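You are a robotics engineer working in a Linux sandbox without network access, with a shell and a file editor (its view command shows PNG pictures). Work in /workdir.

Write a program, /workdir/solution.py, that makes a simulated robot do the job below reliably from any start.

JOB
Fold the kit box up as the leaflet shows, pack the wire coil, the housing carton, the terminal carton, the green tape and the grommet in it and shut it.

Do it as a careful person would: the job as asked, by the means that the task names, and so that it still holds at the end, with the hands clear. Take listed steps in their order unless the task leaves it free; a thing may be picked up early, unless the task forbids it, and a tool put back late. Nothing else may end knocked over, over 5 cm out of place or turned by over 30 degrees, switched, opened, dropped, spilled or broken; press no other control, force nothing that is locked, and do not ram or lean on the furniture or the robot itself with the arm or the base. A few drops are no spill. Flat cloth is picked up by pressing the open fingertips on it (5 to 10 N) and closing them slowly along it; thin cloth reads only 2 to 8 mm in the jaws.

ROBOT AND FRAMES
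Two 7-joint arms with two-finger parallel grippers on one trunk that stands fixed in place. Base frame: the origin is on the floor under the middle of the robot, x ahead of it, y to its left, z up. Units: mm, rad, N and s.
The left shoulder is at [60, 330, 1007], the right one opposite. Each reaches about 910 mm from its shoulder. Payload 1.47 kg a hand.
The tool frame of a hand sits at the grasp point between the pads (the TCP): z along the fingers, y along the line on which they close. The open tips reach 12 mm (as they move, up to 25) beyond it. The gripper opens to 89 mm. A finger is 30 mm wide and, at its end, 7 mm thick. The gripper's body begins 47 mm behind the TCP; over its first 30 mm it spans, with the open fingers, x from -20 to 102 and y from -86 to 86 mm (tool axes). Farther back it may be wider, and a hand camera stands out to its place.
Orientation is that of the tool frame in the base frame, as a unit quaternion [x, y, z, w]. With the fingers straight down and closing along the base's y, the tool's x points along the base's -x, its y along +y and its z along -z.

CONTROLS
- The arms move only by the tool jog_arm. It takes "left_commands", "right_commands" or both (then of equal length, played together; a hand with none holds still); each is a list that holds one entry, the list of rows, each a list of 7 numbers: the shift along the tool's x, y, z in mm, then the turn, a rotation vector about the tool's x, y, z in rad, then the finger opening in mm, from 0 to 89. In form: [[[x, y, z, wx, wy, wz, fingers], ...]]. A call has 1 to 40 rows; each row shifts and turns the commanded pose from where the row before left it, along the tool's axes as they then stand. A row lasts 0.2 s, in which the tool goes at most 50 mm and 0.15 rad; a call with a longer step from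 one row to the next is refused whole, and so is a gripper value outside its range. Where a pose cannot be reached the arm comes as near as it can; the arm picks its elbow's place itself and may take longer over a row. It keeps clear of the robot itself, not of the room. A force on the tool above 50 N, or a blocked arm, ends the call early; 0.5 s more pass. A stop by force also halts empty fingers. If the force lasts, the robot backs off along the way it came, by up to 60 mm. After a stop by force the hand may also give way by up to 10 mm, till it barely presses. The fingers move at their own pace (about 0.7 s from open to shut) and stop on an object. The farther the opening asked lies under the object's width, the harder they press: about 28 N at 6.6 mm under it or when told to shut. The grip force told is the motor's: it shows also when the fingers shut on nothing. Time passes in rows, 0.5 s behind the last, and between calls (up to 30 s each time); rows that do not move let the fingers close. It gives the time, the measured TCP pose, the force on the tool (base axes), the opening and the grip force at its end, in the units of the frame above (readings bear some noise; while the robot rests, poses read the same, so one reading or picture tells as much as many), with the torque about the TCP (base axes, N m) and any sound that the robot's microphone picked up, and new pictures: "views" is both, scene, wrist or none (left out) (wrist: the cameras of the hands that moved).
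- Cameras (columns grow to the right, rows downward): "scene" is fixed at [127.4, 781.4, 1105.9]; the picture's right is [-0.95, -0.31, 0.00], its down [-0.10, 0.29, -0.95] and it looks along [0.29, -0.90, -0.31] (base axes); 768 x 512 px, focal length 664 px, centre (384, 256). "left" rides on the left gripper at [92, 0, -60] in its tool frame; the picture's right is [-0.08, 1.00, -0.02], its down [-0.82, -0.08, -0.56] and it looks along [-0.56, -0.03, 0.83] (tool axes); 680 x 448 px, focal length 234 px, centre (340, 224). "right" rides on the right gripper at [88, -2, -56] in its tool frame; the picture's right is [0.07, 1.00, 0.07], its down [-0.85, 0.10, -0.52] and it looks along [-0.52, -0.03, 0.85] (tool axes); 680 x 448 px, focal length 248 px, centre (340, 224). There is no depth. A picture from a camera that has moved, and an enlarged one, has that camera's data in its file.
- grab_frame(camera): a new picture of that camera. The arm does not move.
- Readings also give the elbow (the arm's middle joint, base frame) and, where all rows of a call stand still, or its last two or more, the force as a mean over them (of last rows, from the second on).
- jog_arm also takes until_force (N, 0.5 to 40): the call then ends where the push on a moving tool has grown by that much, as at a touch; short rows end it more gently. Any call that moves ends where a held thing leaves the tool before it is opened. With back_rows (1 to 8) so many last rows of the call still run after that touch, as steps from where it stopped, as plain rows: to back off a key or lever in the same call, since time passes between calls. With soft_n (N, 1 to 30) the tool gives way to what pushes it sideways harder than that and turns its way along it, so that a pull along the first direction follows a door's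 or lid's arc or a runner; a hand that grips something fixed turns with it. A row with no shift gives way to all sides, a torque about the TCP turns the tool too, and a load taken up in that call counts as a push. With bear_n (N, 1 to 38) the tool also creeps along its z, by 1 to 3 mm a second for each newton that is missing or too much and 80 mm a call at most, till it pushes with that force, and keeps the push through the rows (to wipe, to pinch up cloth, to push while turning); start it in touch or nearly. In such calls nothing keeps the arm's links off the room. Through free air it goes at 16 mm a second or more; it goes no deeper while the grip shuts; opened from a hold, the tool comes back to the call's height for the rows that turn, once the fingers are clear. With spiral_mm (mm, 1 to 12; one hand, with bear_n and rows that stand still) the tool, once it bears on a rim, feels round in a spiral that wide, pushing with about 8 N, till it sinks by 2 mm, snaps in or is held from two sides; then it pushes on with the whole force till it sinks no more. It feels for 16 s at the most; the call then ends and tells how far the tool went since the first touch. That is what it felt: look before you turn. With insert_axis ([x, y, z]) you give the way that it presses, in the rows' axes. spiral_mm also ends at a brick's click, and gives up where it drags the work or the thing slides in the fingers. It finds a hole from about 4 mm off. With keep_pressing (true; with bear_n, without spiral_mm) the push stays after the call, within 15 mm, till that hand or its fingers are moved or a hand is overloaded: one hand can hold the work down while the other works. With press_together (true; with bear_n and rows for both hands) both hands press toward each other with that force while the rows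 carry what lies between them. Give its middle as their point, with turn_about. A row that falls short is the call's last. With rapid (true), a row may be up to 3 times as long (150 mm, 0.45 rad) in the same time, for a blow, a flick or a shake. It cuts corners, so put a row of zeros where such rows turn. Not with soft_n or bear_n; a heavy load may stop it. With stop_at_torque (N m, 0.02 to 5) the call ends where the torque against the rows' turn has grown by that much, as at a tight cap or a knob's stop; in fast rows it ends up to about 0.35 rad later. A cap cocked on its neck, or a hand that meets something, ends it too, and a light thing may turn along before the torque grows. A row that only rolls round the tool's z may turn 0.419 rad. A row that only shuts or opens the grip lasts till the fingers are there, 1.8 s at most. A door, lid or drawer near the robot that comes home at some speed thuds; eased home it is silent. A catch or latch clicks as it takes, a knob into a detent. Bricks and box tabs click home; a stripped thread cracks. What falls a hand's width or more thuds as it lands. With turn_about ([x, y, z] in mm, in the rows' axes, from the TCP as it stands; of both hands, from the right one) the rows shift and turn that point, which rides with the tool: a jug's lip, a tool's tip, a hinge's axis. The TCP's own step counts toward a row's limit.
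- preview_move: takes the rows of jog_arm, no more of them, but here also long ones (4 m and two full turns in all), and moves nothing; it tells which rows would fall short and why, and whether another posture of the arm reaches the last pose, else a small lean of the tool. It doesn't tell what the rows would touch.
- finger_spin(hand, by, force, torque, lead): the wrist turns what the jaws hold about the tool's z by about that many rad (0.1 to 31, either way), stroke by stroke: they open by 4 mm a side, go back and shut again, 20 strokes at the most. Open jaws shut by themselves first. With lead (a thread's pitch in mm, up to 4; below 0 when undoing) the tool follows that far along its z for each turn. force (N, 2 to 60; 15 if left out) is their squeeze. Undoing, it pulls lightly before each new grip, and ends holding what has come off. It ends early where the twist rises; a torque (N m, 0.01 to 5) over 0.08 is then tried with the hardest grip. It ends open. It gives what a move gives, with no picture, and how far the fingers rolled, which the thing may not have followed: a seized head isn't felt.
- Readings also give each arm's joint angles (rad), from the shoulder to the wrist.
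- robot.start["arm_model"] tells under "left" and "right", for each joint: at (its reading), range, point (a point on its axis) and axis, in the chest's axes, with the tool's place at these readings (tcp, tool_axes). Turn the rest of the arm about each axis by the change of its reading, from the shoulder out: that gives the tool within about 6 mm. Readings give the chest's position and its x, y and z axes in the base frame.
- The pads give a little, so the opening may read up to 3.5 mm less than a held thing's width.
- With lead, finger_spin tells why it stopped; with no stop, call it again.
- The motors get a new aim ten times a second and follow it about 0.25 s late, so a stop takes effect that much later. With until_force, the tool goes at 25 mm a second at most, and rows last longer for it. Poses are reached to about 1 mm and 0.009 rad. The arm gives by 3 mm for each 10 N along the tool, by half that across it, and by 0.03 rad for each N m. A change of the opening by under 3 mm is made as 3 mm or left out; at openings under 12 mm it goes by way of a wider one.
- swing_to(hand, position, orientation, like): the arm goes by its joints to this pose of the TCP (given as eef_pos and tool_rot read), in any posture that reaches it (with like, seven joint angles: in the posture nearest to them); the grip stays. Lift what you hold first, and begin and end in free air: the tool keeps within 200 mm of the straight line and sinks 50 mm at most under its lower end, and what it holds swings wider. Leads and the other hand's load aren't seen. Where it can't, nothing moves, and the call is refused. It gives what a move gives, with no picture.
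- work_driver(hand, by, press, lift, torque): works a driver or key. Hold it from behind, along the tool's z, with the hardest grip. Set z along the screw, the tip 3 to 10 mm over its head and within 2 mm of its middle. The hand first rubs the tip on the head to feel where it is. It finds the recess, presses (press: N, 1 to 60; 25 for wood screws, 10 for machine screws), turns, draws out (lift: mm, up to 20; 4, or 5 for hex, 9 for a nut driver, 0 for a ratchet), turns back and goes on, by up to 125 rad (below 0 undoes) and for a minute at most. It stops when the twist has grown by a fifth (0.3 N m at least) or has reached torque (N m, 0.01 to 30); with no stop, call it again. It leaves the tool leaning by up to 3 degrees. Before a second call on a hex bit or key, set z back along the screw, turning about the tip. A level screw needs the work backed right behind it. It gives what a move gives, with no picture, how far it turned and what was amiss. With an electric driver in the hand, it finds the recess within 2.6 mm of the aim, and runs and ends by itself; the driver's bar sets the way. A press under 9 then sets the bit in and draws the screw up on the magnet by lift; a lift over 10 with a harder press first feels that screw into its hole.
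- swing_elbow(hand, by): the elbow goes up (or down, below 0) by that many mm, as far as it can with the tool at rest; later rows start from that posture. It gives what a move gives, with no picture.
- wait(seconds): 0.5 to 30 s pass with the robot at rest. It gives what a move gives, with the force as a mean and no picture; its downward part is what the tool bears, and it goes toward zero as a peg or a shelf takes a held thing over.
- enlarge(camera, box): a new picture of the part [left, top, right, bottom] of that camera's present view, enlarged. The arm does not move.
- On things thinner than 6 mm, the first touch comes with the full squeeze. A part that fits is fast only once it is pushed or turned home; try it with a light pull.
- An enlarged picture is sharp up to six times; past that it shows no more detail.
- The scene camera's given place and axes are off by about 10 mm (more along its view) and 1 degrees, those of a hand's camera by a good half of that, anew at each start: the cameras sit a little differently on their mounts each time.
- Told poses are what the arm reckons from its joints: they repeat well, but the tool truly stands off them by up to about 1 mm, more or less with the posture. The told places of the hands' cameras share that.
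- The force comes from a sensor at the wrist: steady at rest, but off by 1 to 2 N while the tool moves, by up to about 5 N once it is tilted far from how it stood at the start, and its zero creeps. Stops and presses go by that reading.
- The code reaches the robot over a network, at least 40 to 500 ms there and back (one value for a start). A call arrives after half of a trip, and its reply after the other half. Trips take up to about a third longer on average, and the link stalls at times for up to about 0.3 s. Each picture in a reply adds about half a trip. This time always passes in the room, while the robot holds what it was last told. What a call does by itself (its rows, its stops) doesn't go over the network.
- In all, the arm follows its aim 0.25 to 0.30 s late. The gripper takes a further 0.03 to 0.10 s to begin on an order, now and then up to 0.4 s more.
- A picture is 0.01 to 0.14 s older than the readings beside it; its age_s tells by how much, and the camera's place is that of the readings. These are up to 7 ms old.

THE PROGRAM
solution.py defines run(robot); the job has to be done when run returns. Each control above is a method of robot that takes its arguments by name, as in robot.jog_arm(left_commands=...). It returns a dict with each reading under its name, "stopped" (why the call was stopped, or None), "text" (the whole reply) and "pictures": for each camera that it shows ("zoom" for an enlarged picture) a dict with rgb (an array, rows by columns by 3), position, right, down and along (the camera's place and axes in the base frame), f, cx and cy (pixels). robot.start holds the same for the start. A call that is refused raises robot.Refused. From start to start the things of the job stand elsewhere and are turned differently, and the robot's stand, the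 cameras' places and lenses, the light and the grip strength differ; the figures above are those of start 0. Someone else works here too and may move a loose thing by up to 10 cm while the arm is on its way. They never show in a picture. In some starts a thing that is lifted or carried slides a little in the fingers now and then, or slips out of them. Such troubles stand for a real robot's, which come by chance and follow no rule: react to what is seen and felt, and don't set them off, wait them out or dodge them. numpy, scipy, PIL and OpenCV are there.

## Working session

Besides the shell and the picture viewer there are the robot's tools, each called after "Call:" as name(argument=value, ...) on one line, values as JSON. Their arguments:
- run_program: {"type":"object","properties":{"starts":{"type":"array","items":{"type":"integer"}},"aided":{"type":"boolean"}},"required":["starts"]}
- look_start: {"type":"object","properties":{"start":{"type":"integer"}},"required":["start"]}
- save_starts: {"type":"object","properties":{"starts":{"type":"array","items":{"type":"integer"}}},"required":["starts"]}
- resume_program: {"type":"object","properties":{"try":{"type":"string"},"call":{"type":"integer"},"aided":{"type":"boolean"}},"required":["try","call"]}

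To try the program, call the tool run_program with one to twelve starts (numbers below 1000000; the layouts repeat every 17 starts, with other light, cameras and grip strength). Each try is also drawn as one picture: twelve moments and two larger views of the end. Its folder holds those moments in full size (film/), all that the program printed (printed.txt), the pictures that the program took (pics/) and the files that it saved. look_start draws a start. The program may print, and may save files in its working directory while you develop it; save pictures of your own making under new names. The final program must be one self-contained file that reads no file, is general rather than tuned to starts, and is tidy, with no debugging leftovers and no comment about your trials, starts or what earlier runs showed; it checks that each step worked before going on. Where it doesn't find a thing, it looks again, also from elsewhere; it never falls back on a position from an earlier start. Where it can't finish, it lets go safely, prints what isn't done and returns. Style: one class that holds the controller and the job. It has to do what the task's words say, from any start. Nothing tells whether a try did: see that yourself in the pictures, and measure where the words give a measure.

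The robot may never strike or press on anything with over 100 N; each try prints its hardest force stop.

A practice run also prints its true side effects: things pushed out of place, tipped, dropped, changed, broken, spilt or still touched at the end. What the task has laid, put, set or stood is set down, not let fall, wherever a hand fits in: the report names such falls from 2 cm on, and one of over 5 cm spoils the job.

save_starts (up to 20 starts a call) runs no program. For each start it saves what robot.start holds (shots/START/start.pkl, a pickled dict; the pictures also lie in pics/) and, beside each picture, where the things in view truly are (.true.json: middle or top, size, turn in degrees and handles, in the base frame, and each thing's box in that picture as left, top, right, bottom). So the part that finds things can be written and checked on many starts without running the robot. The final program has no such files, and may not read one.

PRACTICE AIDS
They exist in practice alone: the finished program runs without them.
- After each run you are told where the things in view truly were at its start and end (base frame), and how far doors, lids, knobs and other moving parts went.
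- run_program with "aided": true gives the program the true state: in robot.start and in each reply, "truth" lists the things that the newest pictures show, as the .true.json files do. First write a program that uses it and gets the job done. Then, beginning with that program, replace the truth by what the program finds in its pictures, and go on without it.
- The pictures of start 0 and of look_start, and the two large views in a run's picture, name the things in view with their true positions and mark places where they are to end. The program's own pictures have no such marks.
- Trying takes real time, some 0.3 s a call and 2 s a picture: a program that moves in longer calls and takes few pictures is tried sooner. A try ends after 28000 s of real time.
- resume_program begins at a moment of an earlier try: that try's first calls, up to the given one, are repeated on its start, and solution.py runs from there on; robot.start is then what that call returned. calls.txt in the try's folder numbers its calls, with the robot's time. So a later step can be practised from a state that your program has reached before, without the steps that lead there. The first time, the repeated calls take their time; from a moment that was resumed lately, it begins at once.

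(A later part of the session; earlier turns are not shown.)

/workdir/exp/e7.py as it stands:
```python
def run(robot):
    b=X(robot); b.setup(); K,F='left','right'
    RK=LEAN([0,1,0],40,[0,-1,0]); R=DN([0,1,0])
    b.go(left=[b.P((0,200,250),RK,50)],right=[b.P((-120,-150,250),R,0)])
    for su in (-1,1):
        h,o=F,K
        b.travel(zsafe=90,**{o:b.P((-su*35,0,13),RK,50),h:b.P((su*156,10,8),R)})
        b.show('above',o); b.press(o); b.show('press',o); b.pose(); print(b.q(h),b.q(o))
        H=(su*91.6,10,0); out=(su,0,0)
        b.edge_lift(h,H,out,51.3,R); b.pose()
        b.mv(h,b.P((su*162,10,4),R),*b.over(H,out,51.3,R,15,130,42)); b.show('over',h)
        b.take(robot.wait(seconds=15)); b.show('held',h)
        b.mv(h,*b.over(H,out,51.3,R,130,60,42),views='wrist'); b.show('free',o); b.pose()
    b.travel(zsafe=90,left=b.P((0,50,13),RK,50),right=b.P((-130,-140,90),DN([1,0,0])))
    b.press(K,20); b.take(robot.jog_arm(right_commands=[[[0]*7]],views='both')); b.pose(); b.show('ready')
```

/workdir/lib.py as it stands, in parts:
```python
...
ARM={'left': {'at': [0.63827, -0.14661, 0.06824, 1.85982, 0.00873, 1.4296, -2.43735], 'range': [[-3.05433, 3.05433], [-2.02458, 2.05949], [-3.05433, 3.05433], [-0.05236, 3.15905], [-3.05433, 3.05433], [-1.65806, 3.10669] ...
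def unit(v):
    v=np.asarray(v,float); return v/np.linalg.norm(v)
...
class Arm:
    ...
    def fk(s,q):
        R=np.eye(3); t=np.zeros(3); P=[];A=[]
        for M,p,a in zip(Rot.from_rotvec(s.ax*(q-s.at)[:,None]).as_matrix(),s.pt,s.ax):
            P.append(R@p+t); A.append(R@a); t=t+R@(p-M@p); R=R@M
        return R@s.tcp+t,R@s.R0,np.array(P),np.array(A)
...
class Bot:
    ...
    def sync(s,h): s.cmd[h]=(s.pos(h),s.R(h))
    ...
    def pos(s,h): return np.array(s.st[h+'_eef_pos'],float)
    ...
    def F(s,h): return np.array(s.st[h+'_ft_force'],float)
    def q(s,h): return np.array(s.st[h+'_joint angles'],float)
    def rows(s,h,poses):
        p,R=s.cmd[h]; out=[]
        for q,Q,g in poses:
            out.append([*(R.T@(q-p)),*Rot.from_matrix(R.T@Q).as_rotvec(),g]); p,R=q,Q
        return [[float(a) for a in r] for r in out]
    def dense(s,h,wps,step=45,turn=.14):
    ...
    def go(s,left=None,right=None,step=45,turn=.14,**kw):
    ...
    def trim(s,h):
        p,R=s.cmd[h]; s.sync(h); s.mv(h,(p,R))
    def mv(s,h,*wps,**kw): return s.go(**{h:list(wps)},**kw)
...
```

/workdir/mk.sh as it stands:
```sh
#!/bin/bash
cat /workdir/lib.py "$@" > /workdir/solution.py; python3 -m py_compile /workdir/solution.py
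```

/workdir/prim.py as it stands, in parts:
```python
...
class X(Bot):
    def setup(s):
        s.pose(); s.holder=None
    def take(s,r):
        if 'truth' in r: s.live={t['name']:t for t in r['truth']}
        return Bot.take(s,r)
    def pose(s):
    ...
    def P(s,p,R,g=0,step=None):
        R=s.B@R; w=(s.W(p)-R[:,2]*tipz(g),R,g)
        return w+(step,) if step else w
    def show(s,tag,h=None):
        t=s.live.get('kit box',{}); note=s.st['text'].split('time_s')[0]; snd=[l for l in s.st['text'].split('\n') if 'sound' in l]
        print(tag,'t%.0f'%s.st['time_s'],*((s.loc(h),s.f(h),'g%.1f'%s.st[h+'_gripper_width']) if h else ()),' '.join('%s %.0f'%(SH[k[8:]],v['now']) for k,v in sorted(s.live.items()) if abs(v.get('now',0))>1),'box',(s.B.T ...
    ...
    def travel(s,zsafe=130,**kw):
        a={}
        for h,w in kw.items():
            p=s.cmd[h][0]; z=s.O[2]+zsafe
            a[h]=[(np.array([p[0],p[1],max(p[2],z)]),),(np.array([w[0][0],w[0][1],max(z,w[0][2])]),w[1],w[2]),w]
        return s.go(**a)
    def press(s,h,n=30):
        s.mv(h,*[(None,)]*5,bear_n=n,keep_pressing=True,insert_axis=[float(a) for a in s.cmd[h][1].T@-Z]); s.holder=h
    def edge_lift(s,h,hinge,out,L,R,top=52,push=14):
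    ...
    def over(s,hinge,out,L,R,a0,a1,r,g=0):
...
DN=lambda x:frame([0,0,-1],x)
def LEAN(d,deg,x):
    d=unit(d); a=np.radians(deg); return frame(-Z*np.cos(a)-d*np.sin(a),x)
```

Call:
run_program(starts=[6], aided=true)

```text
start 6: the program ran to its end; ended at 43 s after 14 calls; force stops 0; side effects: none; picture: runs/015_start6/film.png
truly, at the start (base frame, mm): kit box middle [480.0, -121.0, 743.0], turned -10.0 degrees; wire coil middle [689.0, -198.0, 750.0]; kit box inside top [480.0, -120.0, 744.0], turned -10.0 degrees; housing carton middle [555.0, 378.0, 756.0], turned 58.0 degrees; terminal carton middle [589.0, -448.0, 755.0], turned 42.0 degrees; green tape middle [369.0, -362.0, 750.0], turned 28.0 degrees; grommet middle [632.0, 497.0, 754.0], turned 156.0 degrees; kit box front wall middle [458.0, -242.0, 743.0], turned to -0.0 degrees (shut 90.0, open 0.0); kit box left front ear middle [343.0, -221.0, 743.0], turned to -0.0 degrees (shut 90.0, open 0.0); kit box wall top middle [453.0, -270.0, 743.0], turned to -0.0 degrees (shut 90.0, open 0.0); kit box inner wall middle [448.0, -298.0, 743.0], turned to 0.0 degrees (shut 90.0, open 0.0); kit box left side middle [364.0, -100.0, 743.0], turned to 0.0 degrees (shut 90.0, open 0.0); kit box left lid wing middle [418.0, 137.0, 743.0], turned to 0.0 degrees (shut 90.0, open 0.0); kit box left back ear middle [386.0, 19.0, 743.0], turned to 0.0 degrees (shut 90.0, open 0.0); kit box right front ear middle [573.0, -263.0, 743.0], turned to -0.0 degrees (shut 90.0, open 0.0); kit box right side middle [595.0, -142.0, 743.0], turned to 0.0 degrees (shut 90.0, open 0.0)
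truly, at the end (base frame, mm): kit box middle [492.0, -124.0, 743.0], turned -10.0 degrees; wire coil middle [689.0, -198.0, 750.0]; kit box inside top [492.0, -122.0, 744.0], turned -10.0 degrees; housing carton middle [555.0, 378.0, 756.0], turned 58.0 degrees; terminal carton middle [589.0, -448.0, 755.0], turned 42.0 degrees; green tape middle [369.0, -362.0, 750.0], turned 28.0 degrees; grommet middle [632.0, 497.0, 754.0], turned 156.0 degrees; kit box left side middle [396.0, -106.0, 768.0], turned to 76.4 degrees (shut 90.0, open 0.0); kit box back wall middle [514.0, -4.0, 743.0], turned to 0.0 degrees (shut 90.0, open 0.0); kit box right side middle [607.0, -145.0, 743.0], turned to 0.0 degrees (shut 90.0, open 0.0); kit box left back ear middle [418.0, 14.0, 768.0], turned to 0.1 degrees (shut 90.0, open 0.0); kit box left front ear middle [374.0, -227.0, 768.0], turned to 0.0 degrees (shut 90.0, open 0.0); kit box front wall middle [470.0, -244.0, 743.0], turned to 0.0 degrees (shut 90.0, open 0.0); kit box right back ear middle [629.0, -25.0, 743.0], turned to 0.1 degrees (shut 90.0, open 0.0); kit box wall top middle [464.0, -272.0, 743.0], turned to -0.0 degrees (shut 90.0, open 0.0); kit box right front ear middle [585.0, -266.0, 743.0], turned to 0.1 degrees (shut 90.0, open 0.0)
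truly, parts that move: kit box front wall turns from 90 (shut) to 0 (open) degrees: -0 at the start, -0 to -0 on the way, 0 at the end; kit box left front ear turns from 90 (shut) to 0 (open) degrees: -0 at the start, -0 to -0 on the way, 0 at the end; kit box wall top turns from 90 (shut) to 0 (open) degrees: -0 at the start, -0 to -0 on the way, -0 at the end; kit box inner wall turns from 90 (shut) to 0 (open) degrees: 0 at the start, 0 to 0 on the way, 0 at the end; kit box left side turns from 90 (shut) to 0 (open) degrees: 0 at the start, 0 to 128.9 on the way, 76.4 at the end; kit box left lid wing turns from 90 (shut) to 0 (open) degrees: 0 at the start, 0 to 0 on the way, 0 at the end; kit box left back ear turns from 90 (shut) to 0 (open) degrees: 0 at the start, 0 to 0.1 on the way, 0.1 at the end; kit box right front ear turns from 90 (shut) to 0 (open) degrees: -0 at the start, -0 to 0.1 on the way, 0.1 at the end
above t6 [34.8 -0.2 13.1] [-0.2  0.2  2. ] g50.0  box [0. 0. 2.] -10.0 0
press t7 [37.8 -0.8 12.1] [-9.5  6.7 30. ] g53.5  box [ 1. -1.  2.] -10.0 0
[ 0.8  0.1 -0.1  2.6  0.   0.4 -0.6] [ 0.8  0.7 -0.2  1.7  1.2  0.8 -2.1]
push t11 [-145.3   10.2    1.3] [-8.1 -0.8  5. ] g0.0  box [ 2. -1.  2.] -10.0 0
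push t12 [-141.3    9.8    1.2] [-11.1  -0.5   6.1] g0.0  box [ 6. -1.  2.] -10.0 0
push t13 [-136.6   10.3    1.3] [-13.5  -0.5   6.8] g0.0  box [10. -1.  2.] -10.0 0
push t14 [-133.7   10.3    1.4] [-15.9  -0.8   8.1] g0.0  box [13. -1.  2.] -10.0 0
lifted t17 [-111.     9.2   42. ] [-9.6 -3.3  5.3] g0.0 LS 54 box [15. -1.  2.] -10.0 0
free t19 LS 23 box [15. -1.  2.] -10.0 0
over t23 [-77.1  10.3  30.9] [-4.3  0.1  0.9] g0.0 LS 129 box [0. 0. 2.] -10.0 0
held t39 [-76.6  10.2  31. ] [-3.4  0.3  0.7] g0.0 LS 129 box [0. 0. 2.] -10.0 0
free t41 [29.4 -0.2 11.2] [ 1.3  1.7 28.5] g53.5 LS 76 box [0. 0. 2.] -10.0 0
SHORT left [-17.3   4.5   0. ] []
```

```bash
cd /workdir; tail -1 $(ls -d runs/* | tail -1)/calls.txt | cut -c1-200
```

```text
14 42.6 s jog_arm
```

```bash
cd /workdir; python3 - <<'E'
s=open('prim.py').read()
s=s.replace("        s.mv(h,*[(None,)]*5,bear_n=n,keep_pressing=True,insert_axis=[float(a) for a in s.cmd[h][1].T@-Z]); s.holder=h","""        ax=unit(-Z+.55*unit((s.arm[h].pt[0]-s.pos(h))*[1,1,0]))
        s.mv(h,*[(None,)]*7,bear_n=n*.88,keep_pressing=True,insert_axis=[float(a) for a in s.cmd[h][1].T@ax]); s.holder=h
    def release(s,h):
        s.sync(h); s.take(s.r.jog_arm(**{h+'_commands':[s.rows(h,s.dense(h,[(s.pos(h)+Z*30,)],15))]})); s.show('released',h); s.sync(h)""")
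open('prim.py','w').write(s)
s=open('exp/e7.py').read()
s=s.replace("b.show('free',o); b.pose()","b.show('free',o); b.release(o); b.pose()").replace("0,13),RK","0,17),RK").replace("50,13),RK","50,17),RK")
open('exp/e7.py','w').write(s)
E
./mk.sh prim.py exp/e7.py
```

```text
(no output)
```

Call:
run_program(starts=[6], aided=true)

```text
start 6: the program ran to its end; ended at 42 s after 13 calls; force stops 1, the hardest at 63 N; side effects: none; picture: runs/016_start6/film.png
truly, at the start (base frame, mm): kit box middle [480.0, -121.0, 743.0], turned -10.0 degrees; wire coil middle [689.0, -198.0, 750.0]; kit box inside top [480.0, -120.0, 744.0], turned -10.0 degrees; housing carton middle [555.0, 378.0, 756.0], turned 58.0 degrees; terminal carton middle [589.0, -448.0, 755.0], turned 42.0 degrees; green tape middle [369.0, -362.0, 750.0], turned 28.0 degrees; grommet middle [632.0, 497.0, 754.0], turned 156.0 degrees; kit box front wall middle [458.0, -242.0, 743.0], turned to -0.0 degrees (shut 90.0, open 0.0); kit box left front ear middle [343.0, -221.0, 743.0], turned to -0.0 degrees (shut 90.0, open 0.0); kit box wall top middle [453.0, -270.0, 743.0], turned to -0.0 degrees (shut 90.0, open 0.0); kit box inner wall middle [448.0, -298.0, 743.0], turned to 0.0 degrees (shut 90.0, open 0.0); kit box left side middle [364.0, -100.0, 743.0], turned to 0.0 degrees (shut 90.0, open 0.0); kit box left lid wing middle [418.0, 137.0, 743.0], turned to 0.0 degrees (shut 90.0, open 0.0); kit box left back ear middle [386.0, 19.0, 743.0], turned to 0.0 degrees (shut 90.0, open 0.0); kit box right front ear middle [573.0, -263.0, 743.0], turned to -0.0 degrees (shut 90.0, open 0.0); kit box right side middle [595.0, -142.0, 743.0], turned to 0.0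 degrees (shut 90.0, open 0.0)
truly, at the end (base frame, mm): kit box middle [478.0, -116.0, 743.0], turned -10.0 degrees; wire coil middle [689.0, -198.0, 750.0]; kit box inside top [479.0, -114.0, 744.0], turned -10.0 degrees; housing carton middle [555.0, 378.0, 756.0], turned 58.0 degrees; terminal carton middle [589.0, -448.0, 755.0], turned 42.0 degrees; green tape middle [369.0, -362.0, 750.0], turned 28.0 degrees; grommet middle [632.0, 497.0, 754.0], turned 156.0 degrees; kit box left side middle [382.0, -99.0, 768.0], turned to 76.0 degrees (shut 90.0, open 0.0); kit box left back ear middle [404.0, 21.0, 768.0], turned to 0.0 degrees (shut 90.0, open 0.0); kit box back wall middle [500.0, 4.0, 743.0], turned to -0.0 degrees (shut 90.0, open 0.0); kit box right side middle [594.0, -137.0, 743.0], turned to 0.0 degrees (shut 90.0, open 0.0); kit box left front ear middle [361.0, -219.0, 768.0], turned to 0.0 degrees (shut 90.0, open 0.0); kit box right back ear middle [615.0, -17.0, 743.0], turned to 0.0 degrees (shut 90.0, open 0.0); kit box front wall middle [457.0, -236.0, 743.0], turned to 0.0 degrees (shut 90.0, open 0.0); kit box wall top middle [452.0, -265.0, 743.0], turned to -0.0 degrees (shut 90.0, open 0.0); kit box right front ear middle [572.0, -257.0, 743.0], turned to 0.0 degrees (shut 90.0, open 0.0)
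truly, parts that move: kit box front wall turns from 90 (shut) to 0 (open) degrees: -0 at the start, -0 to 0.1 on the way, 0 at the end; kit box left front ear turns from 90 (shut) to 0 (open) degrees: -0 at the start, -0 to -0 on the way, 0 at the end; kit box wall top turns from 90 (shut) to 0 (open) degrees: -0 at the start, -0 to -0 on the way, -0 at the end; kit box inner wall turns from 90 (shut) to 0 (open) degrees: 0 at the start, 0 to 0 on the way, 0 at the end; kit box left side turns from 90 (shut) to 0 (open) degrees: 0 at the start, 0 to 128.4 on the way, 76 at the end; kit box left lid wing turns from 90 (shut) to 0 (open) degrees: 0 at the start, 0 to 0 on the way, 0 at the end; kit box left back ear turns from 90 (shut) to 0 (open) degrees: 0 at the start, 0 to 0 on the way, 0 at the end; kit box right front ear turns from 90 (shut) to 0 (open) degrees: -0 at the start, -0 to -0 on the way, 0 at the end
above t6 [34.6  0.1 16.7] [-0.2 -0.2 -0.1] g50.0  box [0. 0. 2.] -10.0 0
press t8 [30.4  1.2 12.4] [ 2.8 -4.6 24.7] g52.5  box [0. 0. 2.] -10.0 0
[ 0.8  0.1 -0.1  2.6  0.   0.4 -0.6] [ 0.8  0.7 -0.2  1.8  1.3  0.8 -2.1]
push t11 [-147.2   10.     1.2] [-12.4  -0.    6.3] g0.0  box [0. 0. 2.] -10.0 0
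push t12 [-143.9   10.6    1.6] [-14.7   0.4   6.9] g0.0  box [3. 1. 2.] -10.0 0
lifted t16 [-121.7   10.5   42.8] [-10.6  -0.8   7.1] g0.0 LS 55 box [3. 1. 2.] -10.0 0
free t17 LS 24 box [3. 1. 2.] -10.0 0
over t21 [-77.7  10.4  30.9] [-4.1 -0.2  0.9] g0.0 LS 128 box [-0. -0.  2.] -10.0 0
held t37 [-76.8  10.7  31.5] [-3.3  0.7  0.6] g0.0 LS 128 box [1. 0. 2.] -10.0 0
free t39 [28.3  1.9 11.9] [ 2.4 -3.6 27. ] g52.8 LS 76 box [0. 1. 2.] -10.0 0
released t40 [19.2  7.2 17.9] [-0.1 -0.  -0.1] g50.0 LS 76 box [-6.  4.  2.] -10.0 0
SHORT left [ 1.9 15.3  2.5] []
```

```bash
cd /workdir
python3 - <<'E'
s=open('prim.py').read()
s=s.replace("ax=unit(-Z+.55*unit(","s.ax=ax=unit(-Z+.42*unit(").replace("(s.pos(h)+Z*30,)],15)","(s.pos(h)-s.ax*45,)],10)")
s=s.replace("; s.holder=h\n","; s.holder=h; print([l for l in s.st['text'].split('\\n') if not l.startswith(('left_','right_','chest','time'))])\n")
open('prim.py','w').write(s)
E
cat > exp/e7.py <<'E'
def run(robot):
    b=X(robot); b.setup(); K,F='left','right'
    RK=LEAN([0,1,0],40,[0,-1,0]); R=DN([0,1,0])
    b.go(left=[b.P((0,200,250),RK,50)],right=[b.P((-120,-150,250),R,0)])
    for su in (-1,1):
        h,o=F,K
        b.travel(zsafe=90,left=b.P((-su*35,200,90),RK,50))
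        b.travel(zsafe=90,right=b.P((su*156,10,8),R))
        b.travel(zsafe=40,left=b.P((-su*35,0,17),RK,50))
        b.press(o); b.show('press',o); b.pose(); print(b.q(h),b.q(o))
        H=(su*91.6,10,0); out=(su,0,0)
        b.edge_lift(h,H,out,51.3,R); b.pose()
        b.mv(h,b.P((su*162,10,4),R),*b.over(H,out,51.3,R,15,130,42)); b.show('over',h)
        b.take(robot.wait(seconds=15)); b.show('held',h)
        b.mv(h,*b.over(H,out,51.3,R,130,60,42),views='wrist'); b.show('free',o); b.release(o); b.pose()
    b.travel(zsafe=90,left=b.P((0,200,90),RK,50))
    b.travel(zsafe=90,right=b.P((-130,-140,90),DN([1,0,0])))
    b.travel(zsafe=90,left=b.P((0,50,17),RK,50))
    b.press(K,30); b.take(robot.jog_arm(right_commands=[[[0]*7]],views='both')); b.pose(); b.show('ready')
E
./mk.sh prim.py exp/e7.py
```

```text
(no output)
```

Call:
run_program(starts=[6], aided=true)

```text
start 6: the program ran to its end; ended at 97 s after 32 calls; force stops 0; side effects: kit box is still touched; picture: runs/017_start6/film.png
truly, at the start (base frame, mm): kit box middle [480.0, -121.0, 743.0], turned -10.0 degrees; wire coil middle [689.0, -198.0, 750.0]; kit box inside top [480.0, -120.0, 744.0], turned -10.0 degrees; housing carton middle [555.0, 378.0, 756.0], turned 58.0 degrees; terminal carton middle [589.0, -448.0, 755.0], turned 42.0 degrees; green tape middle [369.0, -362.0, 750.0], turned 28.0 degrees; grommet middle [632.0, 497.0, 754.0], turned 156.0 degrees; kit box front wall middle [458.0, -242.0, 743.0], turned to -0.0 degrees (shut 90.0, open 0.0); kit box left front ear middle [343.0, -221.0, 743.0], turned to -0.0 degrees (shut 90.0, open 0.0); kit box wall top middle [453.0, -270.0, 743.0], turned to -0.0 degrees (shut 90.0, open 0.0); kit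 box inner wall middle [448.0, -298.0, 743.0], turned to 0.0 degrees (shut 90.0, open 0.0); kit box left side middle [364.0, -100.0, 743.0], turned to 0.0 degrees (shut 90.0, open 0.0); kit box left lid wing middle [418.0, 137.0, 743.0], turned to 0.0 degrees (shut 90.0, open 0.0); kit box left back ear middle [386.0, 19.0, 743.0], turned to 0.0 degrees (shut 90.0, open 0.0); kit box right front ear middle [573.0, -263.0, 743.0], turned to -0.0 degrees (shut 90.0, open 0.0); kit box right side middle [595.0, -142.0, 743.0], turned to 0.0 degrees (shut 90.0, open 0.0)
truly, at the end (base frame, mm): kit box middle [488.0, -122.0, 743.0], turned -10.0 degrees; wire coil middle [689.0, -198.0, 750.0]; kit box inside top [488.0, -120.0, 744.0], turned -10.0 degrees; housing carton middle [555.0, 378.0, 756.0], turned 58.0 degrees; terminal carton middle [589.0, -448.0, 755.0], turned 42.0 degrees; green tape middle [369.0, -362.0, 750.0], turned 28.0 degrees; grommet middle [632.0, 497.0, 754.0], turned 156.0 degrees; kit box back wall middle [509.0, -2.0, 743.0], turned to 0.0 degrees (shut 90.0, open 0.0); kit box left front ear middle [371.0, -226.0, 768.0], turned to 0.0 degrees (shut 90.0, open 0.0); kit box left back ear middle [413.0, 15.0, 768.0], turned to 0.0 degrees (shut 90.0, open 0.0); kit box left side middle [392.0, -105.0, 768.0], turned to 76.1 degrees (shut 90.0, open 0.0); kit box right back ear middle [624.0, -22.0, 745.0], turned to 0.1 degrees (shut 90.0, open 0.0); kit box right side middle [603.0, -142.0, 745.0], turned to 5.3 degrees (shut 90.0, open 0.0); kit box wall top middle [462.0, -271.0, 743.0], turned to -0.0 degrees (shut 90.0, open 0.0); kit box front wall middle [467.0, -242.0, 743.0], turned to 0.0 degrees (shut 90.0, open 0.0); kit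 box lid middle [529.0, 114.0, 743.0], turned to -0.0 degrees (shut 90.0, open 0.0)
truly, parts that move: kit box front wall turns from 90 (shut) to 0 (open) degrees: -0 at the start, -0 to -0 on the way, 0 at the end; kit box left front ear turns from 90 (shut) to 0 (open) degrees: -0 at the start, -0 to -0 on the way, 0 at the end; kit box wall top turns from 90 (shut) to 0 (open) degrees: -0 at the start, -0 to -0 on the way, -0 at the end; kit box inner wall turns from 90 (shut) to 0 (open) degrees: 0 at the start, 0 to 0 on the way, -0 at the end; kit box left side turns from 90 (shut) to 0 (open) degrees: 0 at the start, 0 to 128.4 on the way, 76.1 at the end; kit box left lid wing turns from 90 (shut) to 0 (open) degrees: 0 at the start, 0 to 0 on the way, 0 at the end; kit box left back ear turns from 90 (shut) to 0 (open) degrees: 0 at the start, 0 to 0 on the way, 0 at the end; kit box right front ear turns from 90 (shut) to 0 (open) degrees: -0 at the start, -0 to -0 on the way, 0 at the end
["left joints allow a turn about the tool's z of: [0.873, -5.061]"]
press t12 [32.6  1.2 12.3] [ 0.1 -2.1 26.7] g52.5  box [0. 0. 2.] -10.0 0
[ 0.8  0.1 -0.1  2.6  0.   0.4 -0.6] [ 0.8  0.7 -0.2  1.7  1.3  0.8 -2.1]
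push t15 [-147.4   10.7    1.3] [-12.2  -0.4   6.2] g0.0  box [0. 0. 2.] -10.0 0
push t16 [-143.8   10.6    1.4] [-13.5   0.7   6.7] g0.0  box [3. 1. 2.] -10.0 0
push t17 [-141.    10.6    1.4] [-15.4   0.7   7.2] g0.0  box [6. 1. 2.] -10.0 0
lifted t20 [-118.2    9.9   42.1] [-9.5 -1.9  5.6] g0.0 LS 54 box [8. 1. 2.] -10.0 0
free t22 LS 23 box [8. 1. 2.] -10.0 0
over t26 [-77.6  10.   30.9] [-4.1  0.6  0.8] g0.0 LS 128 box [ 0. -0.  2.] -10.0 0
held t41 [-77.    9.9  31.1] [-3.3  0.6  0.6] g0.0 LS 128 box [ 0. -0.  2.] -10.0 0
free t44 [27.7  1.7 11.9] [ 3.  -1.  25.8] g52.8 LS 76 box [ 0. -0.  2.] -10.0 0
released t46 [32.  -5.5 28.6] [-0.2 -0.3 -0.3] g50.0 LS 76 box [ 0. -0.  2.] -10.0 0
["left joints allow a turn about the tool's z of: [0.873, -5.236]"]
press t55 [-37.3   1.6  12.4] [-2.3 -1.  29. ] g52.1 LS 76 box [0. 0. 2.] -10.0 0
[ 0.4  0.7 -0.1  1.6  0.1  0.8 -1.2] [ 0.8  0.6 -0.1  2.   1.4  0.7 -2.2]
push t58 [148.1  11.5   3.7] [10.9  1.8  0. ] g0.0 LS 76 RS 2 box [0. 0. 2.] -10.0 0
lifted t61 [121.1  11.4  41.9] [ 0.3 -0.   0.3] g0.0 LS 76 RS 5 box [0. 0. 2.] -10.0 0
free t63 LS 76 RS 5 box [0. 0. 2.] -10.0 0
over t67 [75.1 11.8 31.2] [-0.1  0.3  0.1] g0.0 LS 76 RS 5 box [ 0. -0.  2.] -10.0 0
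held t82 [75.2 11.7 31.1] [0.1 0.2 0.1] g0.0 LS 76 RS 5 box [ 0. -0.  2.] -10.0 0
free t85 [-37.2   1.3  12.4] [-2.4 -0.7 29. ] g52.5 LS 76 RS 5 box [ 0. -0.  2.] -10.0 0
released t87 [-28.4  -4.9  32.3] [-0.1  0.4  0.1] g50.0 LS 76 RS 5 box [ 0. -0.  2.] -10.0 0
["left joints allow a turn about the tool's z of: [0.873, -5.236]"]
ready t97 LS 76 RS 5 box [0. 0. 2.] -10.0 0
```

```bash
cd /workdir; tail -1 $(ls -d runs/* | tail -1)/calls.txt | cut -c1-200
```

```text
32 97.0 s jog_arm
```

```bash
cd /workdir; cat > exp/e9.py <<'E'
def run(robot):
    b=X(robot); b.setup(); D=[]
    b.go(left=[b.P((0,350,250),DN([1,0,0]),0)],right=[b.P((0,-250,250),DN([1,0,0]),0)])
    for h,p,R,g in [('right',(165,10,0),DN([0,1,0]),0),('right',(-160,10,0),DN([0,1,0]),0),('right',(30,-235,0),DN([1,0,0]),0),('left',(170,150,0),LEAN([0,1,0],40,[0,-1,0]),0),('left',(-190,130,0),LEAN([0,1,0],40,[0,-1,0]),50),('left',(0,400,0),DN([1,0,0]),0)]:
        p=np.array(p,float)
        b.travel(zsafe=90,**{h:b.P(p+Z*(20 if R[2,2]>-.9 else 8),R,g)}); b.trim(h)
        b.mv(h,b.P(p-Z*10,R,g,2),until_force=2); p0=b.cmd[h][0].copy(); t=unit((b.arm[h].pt[0]-p0)*[1,1,0]); n=np.cross(Z,t)
        for d in [(0,0,0),(2,0,-5),(4,0,-12),(8,0,-13),(1,0,-11),(4,4,-12),(4,-4,-12)]:
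            b.mv(h,(p0+t*d[0]+n*d[1]+Z*d[2],),(None,),(None,),step=4)
            D.append(dict(h=h,q=b.q(h),cmd=b.cmd[h][0],cR=b.cmd[h][1],p=b.pos(h),R=b.R(h),F=b.F(h),T=np.array(b.st[h+'_ft_torque'])))
            M=np.array([t,n,Z]); print(M@(b.pos(h)-b.cmd[h][0]),M@b.F(h),end=' ')
        print()
        b.mv(h,(p0+Z*100,))
    pickle.dump(D,open('D.pkl','wb'))
E
./mk.sh prim.py exp/e9.py
```

```text
(no output)
```

Call:
run_program(starts=[6], aided=true)

```text
start 6: the program ran to its end; ended at 87 s after 52 calls; force stops 0; side effects: none; picture: runs/018_start6/film.png
truly, at the start (base frame, mm): kit box middle [480.0, -121.0, 743.0], turned -10.0 degrees; wire coil middle [689.0, -198.0, 750.0]; kit box inside top [480.0, -120.0, 744.0], turned -10.0 degrees; housing carton middle [555.0, 378.0, 756.0], turned 58.0 degrees; terminal carton middle [589.0, -448.0, 755.0], turned 42.0 degrees; green tape middle [369.0, -362.0, 750.0], turned 28.0 degrees; grommet middle [632.0, 497.0, 754.0], turned 156.0 degrees; kit box front wall middle [458.0, -242.0, 743.0], turned to -0.0 degrees (shut 90.0, open 0.0); kit box left front ear middle [343.0, -221.0, 743.0], turned to -0.0 degrees (shut 90.0, open 0.0); kit box wall top middle [453.0, -270.0, 743.0], turned to -0.0 degrees (shut 90.0, open 0.0); kit box inner wall middle [448.0, -298.0, 743.0], turned to 0.0 degrees (shut 90.0, open 0.0); kit box left side middle [364.0, -100.0, 743.0], turned to 0.0 degrees (shut 90.0, open 0.0); kit box left lid wing middle [418.0, 137.0, 743.0], turned to 0.0 degrees (shut 90.0, open 0.0); kit box left back ear middle [386.0, 19.0, 743.0], turned to 0.0 degrees (shut 90.0, open 0.0); kit box right front ear middle [573.0, -263.0, 743.0],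 turned to -0.0 degrees (shut 90.0, open 0.0); kit box right side middle [595.0, -142.0, 743.0], turned to 0.0 degrees (shut 90.0, open 0.0)
truly, at the end (base frame, mm): kit box middle [480.0, -121.0, 743.0], turned -10.0 degrees; wire coil middle [689.0, -198.0, 750.0]; kit box inside top [480.0, -120.0, 744.0], turned -10.0 degrees; housing carton middle [555.0, 378.0, 756.0], turned 58.0 degrees; terminal carton middle [589.0, -448.0, 755.0], turned 42.0 degrees; green tape middle [369.0, -362.0, 750.0], turned 28.0 degrees; grommet middle [632.0, 497.0, 754.0], turned 156.0 degrees; kit box left back ear middle [386.0, 19.0, 743.0], turned to 0.0 degrees (shut 90.0, open 0.0); kit box left lid wing middle [418.0, 137.0, 743.0], turned to 0.0 degrees (shut 90.0, open 0.0); kit box inner wall middle [448.0, -298.0, 743.0], turned to 0.0 degrees (shut 90.0, open 0.0); kit box wall top middle [453.0, -270.0, 743.0], turned to -0.0 degrees (shut 90.0, open 0.0); kit box left side middle [364.0, -100.0, 743.0], turned to 0.0 degrees (shut 90.0, open 0.0); kit box front wall middle [458.0, -242.0, 743.0], turned to -0.0 degrees (shut 90.0, open 0.0); kit box right front ear middle [573.0, -263.0, 743.0], turned to -0.0 degrees (shut 90.0, open 0.0); kit box back wall middle [502.0, -1.0, 743.0], turned to -0.0 degrees (shut 90.0, open 0.0); kit box lid middle [522.0, 114.0, 743.0], turned to 0.0 degrees (shut 90.0, open 0.0)
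truly, parts that move: kit box front wall turns from 90 (shut) to 0 (open) degrees: -0 at the start, -0 to -0 on the way, -0 at the end; kit box left front ear turns from 90 (shut) to 0 (open) degrees: -0 at the start, -0 to -0 on the way, -0 at the end; kit box wall top turns from 90 (shut) to 0 (open) degrees: -0 at the start, -0 to -0 on the way, -0 at the end; kit box inner wall turns from 90 (shut) to 0 (open) degrees: 0 at the start, 0 to 0 on the way, 0 at the end; kit box left side turns from 90 (shut) to 0 (open) degrees: 0 at the start, 0 to 0 on the way, 0 at the end; kit box left lid wing turns from 90 (shut) to 0 (open) degrees: 0 at the start, 0 to 0 on the way, 0 at the end; kit box left back ear turns from 90 (shut) to 0 (open) degrees: 0 at the start, 0 to 0 on the way, 0 at the end; kit box right front ear turns from 90 (shut) to 0 (open) degrees: -0 at the start, -0 to -0 on the way, -0 at the end
long way round right
[-0.6  0.3  0. ] [-0.  -0.1  0.2] [-2.6  0.3  4.9] [-0.1 -0.2  6.6] [-4.5  0.2 11.9] [ 3.1 -1.2 16.5] [-8.2  0.2 13. ] [-6.1 -0.7 14.2] [-1.6  0.3 10.9] [ 7.6  0.4 17.4] [-4.5 -3.7 11.9] [ 3.3 -3.9 16.8] [-4.5  4.2 11.9] [ 1.8  3.2 15.8] 
[-0.4 -0.2  0. ] [0.1 0.1 0.5] [-2.5 -0.1  4.9] [ 2.  -1.8 11.1] [-4.4 -0.2 11.9] [ 5.7 -1.4 27.1] [-8.2 -0.3 12.9] [-0.8 -1.3 25.5] [-1.5 -0.1 10.9] [10.  -1.4 28.2] [-4.5 -4.1 11.9] [ 7.1 -8.  28.4] [-4.3  3.7 11.9] [ 6.5  6.9 27.8] 
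[ 0.2 -0.9  0. ] [ 0.  -0.2  0. ] [-1.8 -0.9  4.8] [ 3.2  0.  10.6] [-3.8 -0.9 11.8] [ 5.   0.5 24.6] [-7.7 -0.9 12.8] [-1.1 -0.1 23. ] [-0.8 -0.9 10.8] [ 9.6  0.3 25.3] [-3.9 -4.8 11.8] [ 4.9 -6.5 24. ] [-3.8  3.  11.8] [ 6.5  6.5 25.9] 
[ 0.2 -0.3  0. ] [-0.  -0.1  0.3] [-1.5 -0.3  4.9] [-1.2 -0.2  6.1] [-3.3 -0.4 11.9] [ 1.7 -0.6 14.8] [-6.7 -0.5 12.8] [-7.1  0.4 12.4] [-0.3 -0.5 10.8] [ 6.6 -0.8 15.7] [-3.1 -4.4 11.8] [ 2.1 -3.1 14.9] [-3.1  3.4 11.8] [ 0.5  2.9 14.4] 
[-0.2 -0.   0.1] [ 0.3 -0.1  0.2] [-2.6 -1.   4.7] [-1.3  0.2 12.3] [-4.5 -0.5 10.9] [-1.6  3.4 27.7] SHORT left [ 2.6 -1.2 12.6] []
```

```bash
cd /workdir; python3 - <<'E'
from lib import *
import glob
from scipy.optimize import nnls
D=pickle.load(open(sorted(glob.glob('runs/*/D.pkl'))[-1],'rb'))
arm={h:Arm(ARM[h],np.array([0,0,1007.])) for h in ARM}
A=[];y=[]
for i,d in enumerate(D):
    if i%7==0: continue
    t,R,P,ax=arm[d['h']].fk(d['q']); Jv=np.cross(ax,t-P).T/1000; Jw=ax.T
    tau=Jv.T@d['F']+Jw.T@d['T']
    A.append(np.c_[np.vstack([Jv*tau,Jw*tau*.1]),np.r_[d['F'],0,0,0]]); y.append(np.r_[d['p']-d['cmd'],100*Rot.from_matrix(d['R']@d['cR'].T).as_rotvec()])
A=np.vstack(A);y=np.concatenate(y); c,_=nnls(A,y); np.set_printoptions(precision=2); print('mrad/Nm',c); r=(A@c-y).reshape(-1,6); print(r.std(0),y.reshape(-1,6).std(0))
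E
```

```text
Traceback (most recent call last):
  File "<stdin>", line 4, in <module>
IndexError: list index out of range
```

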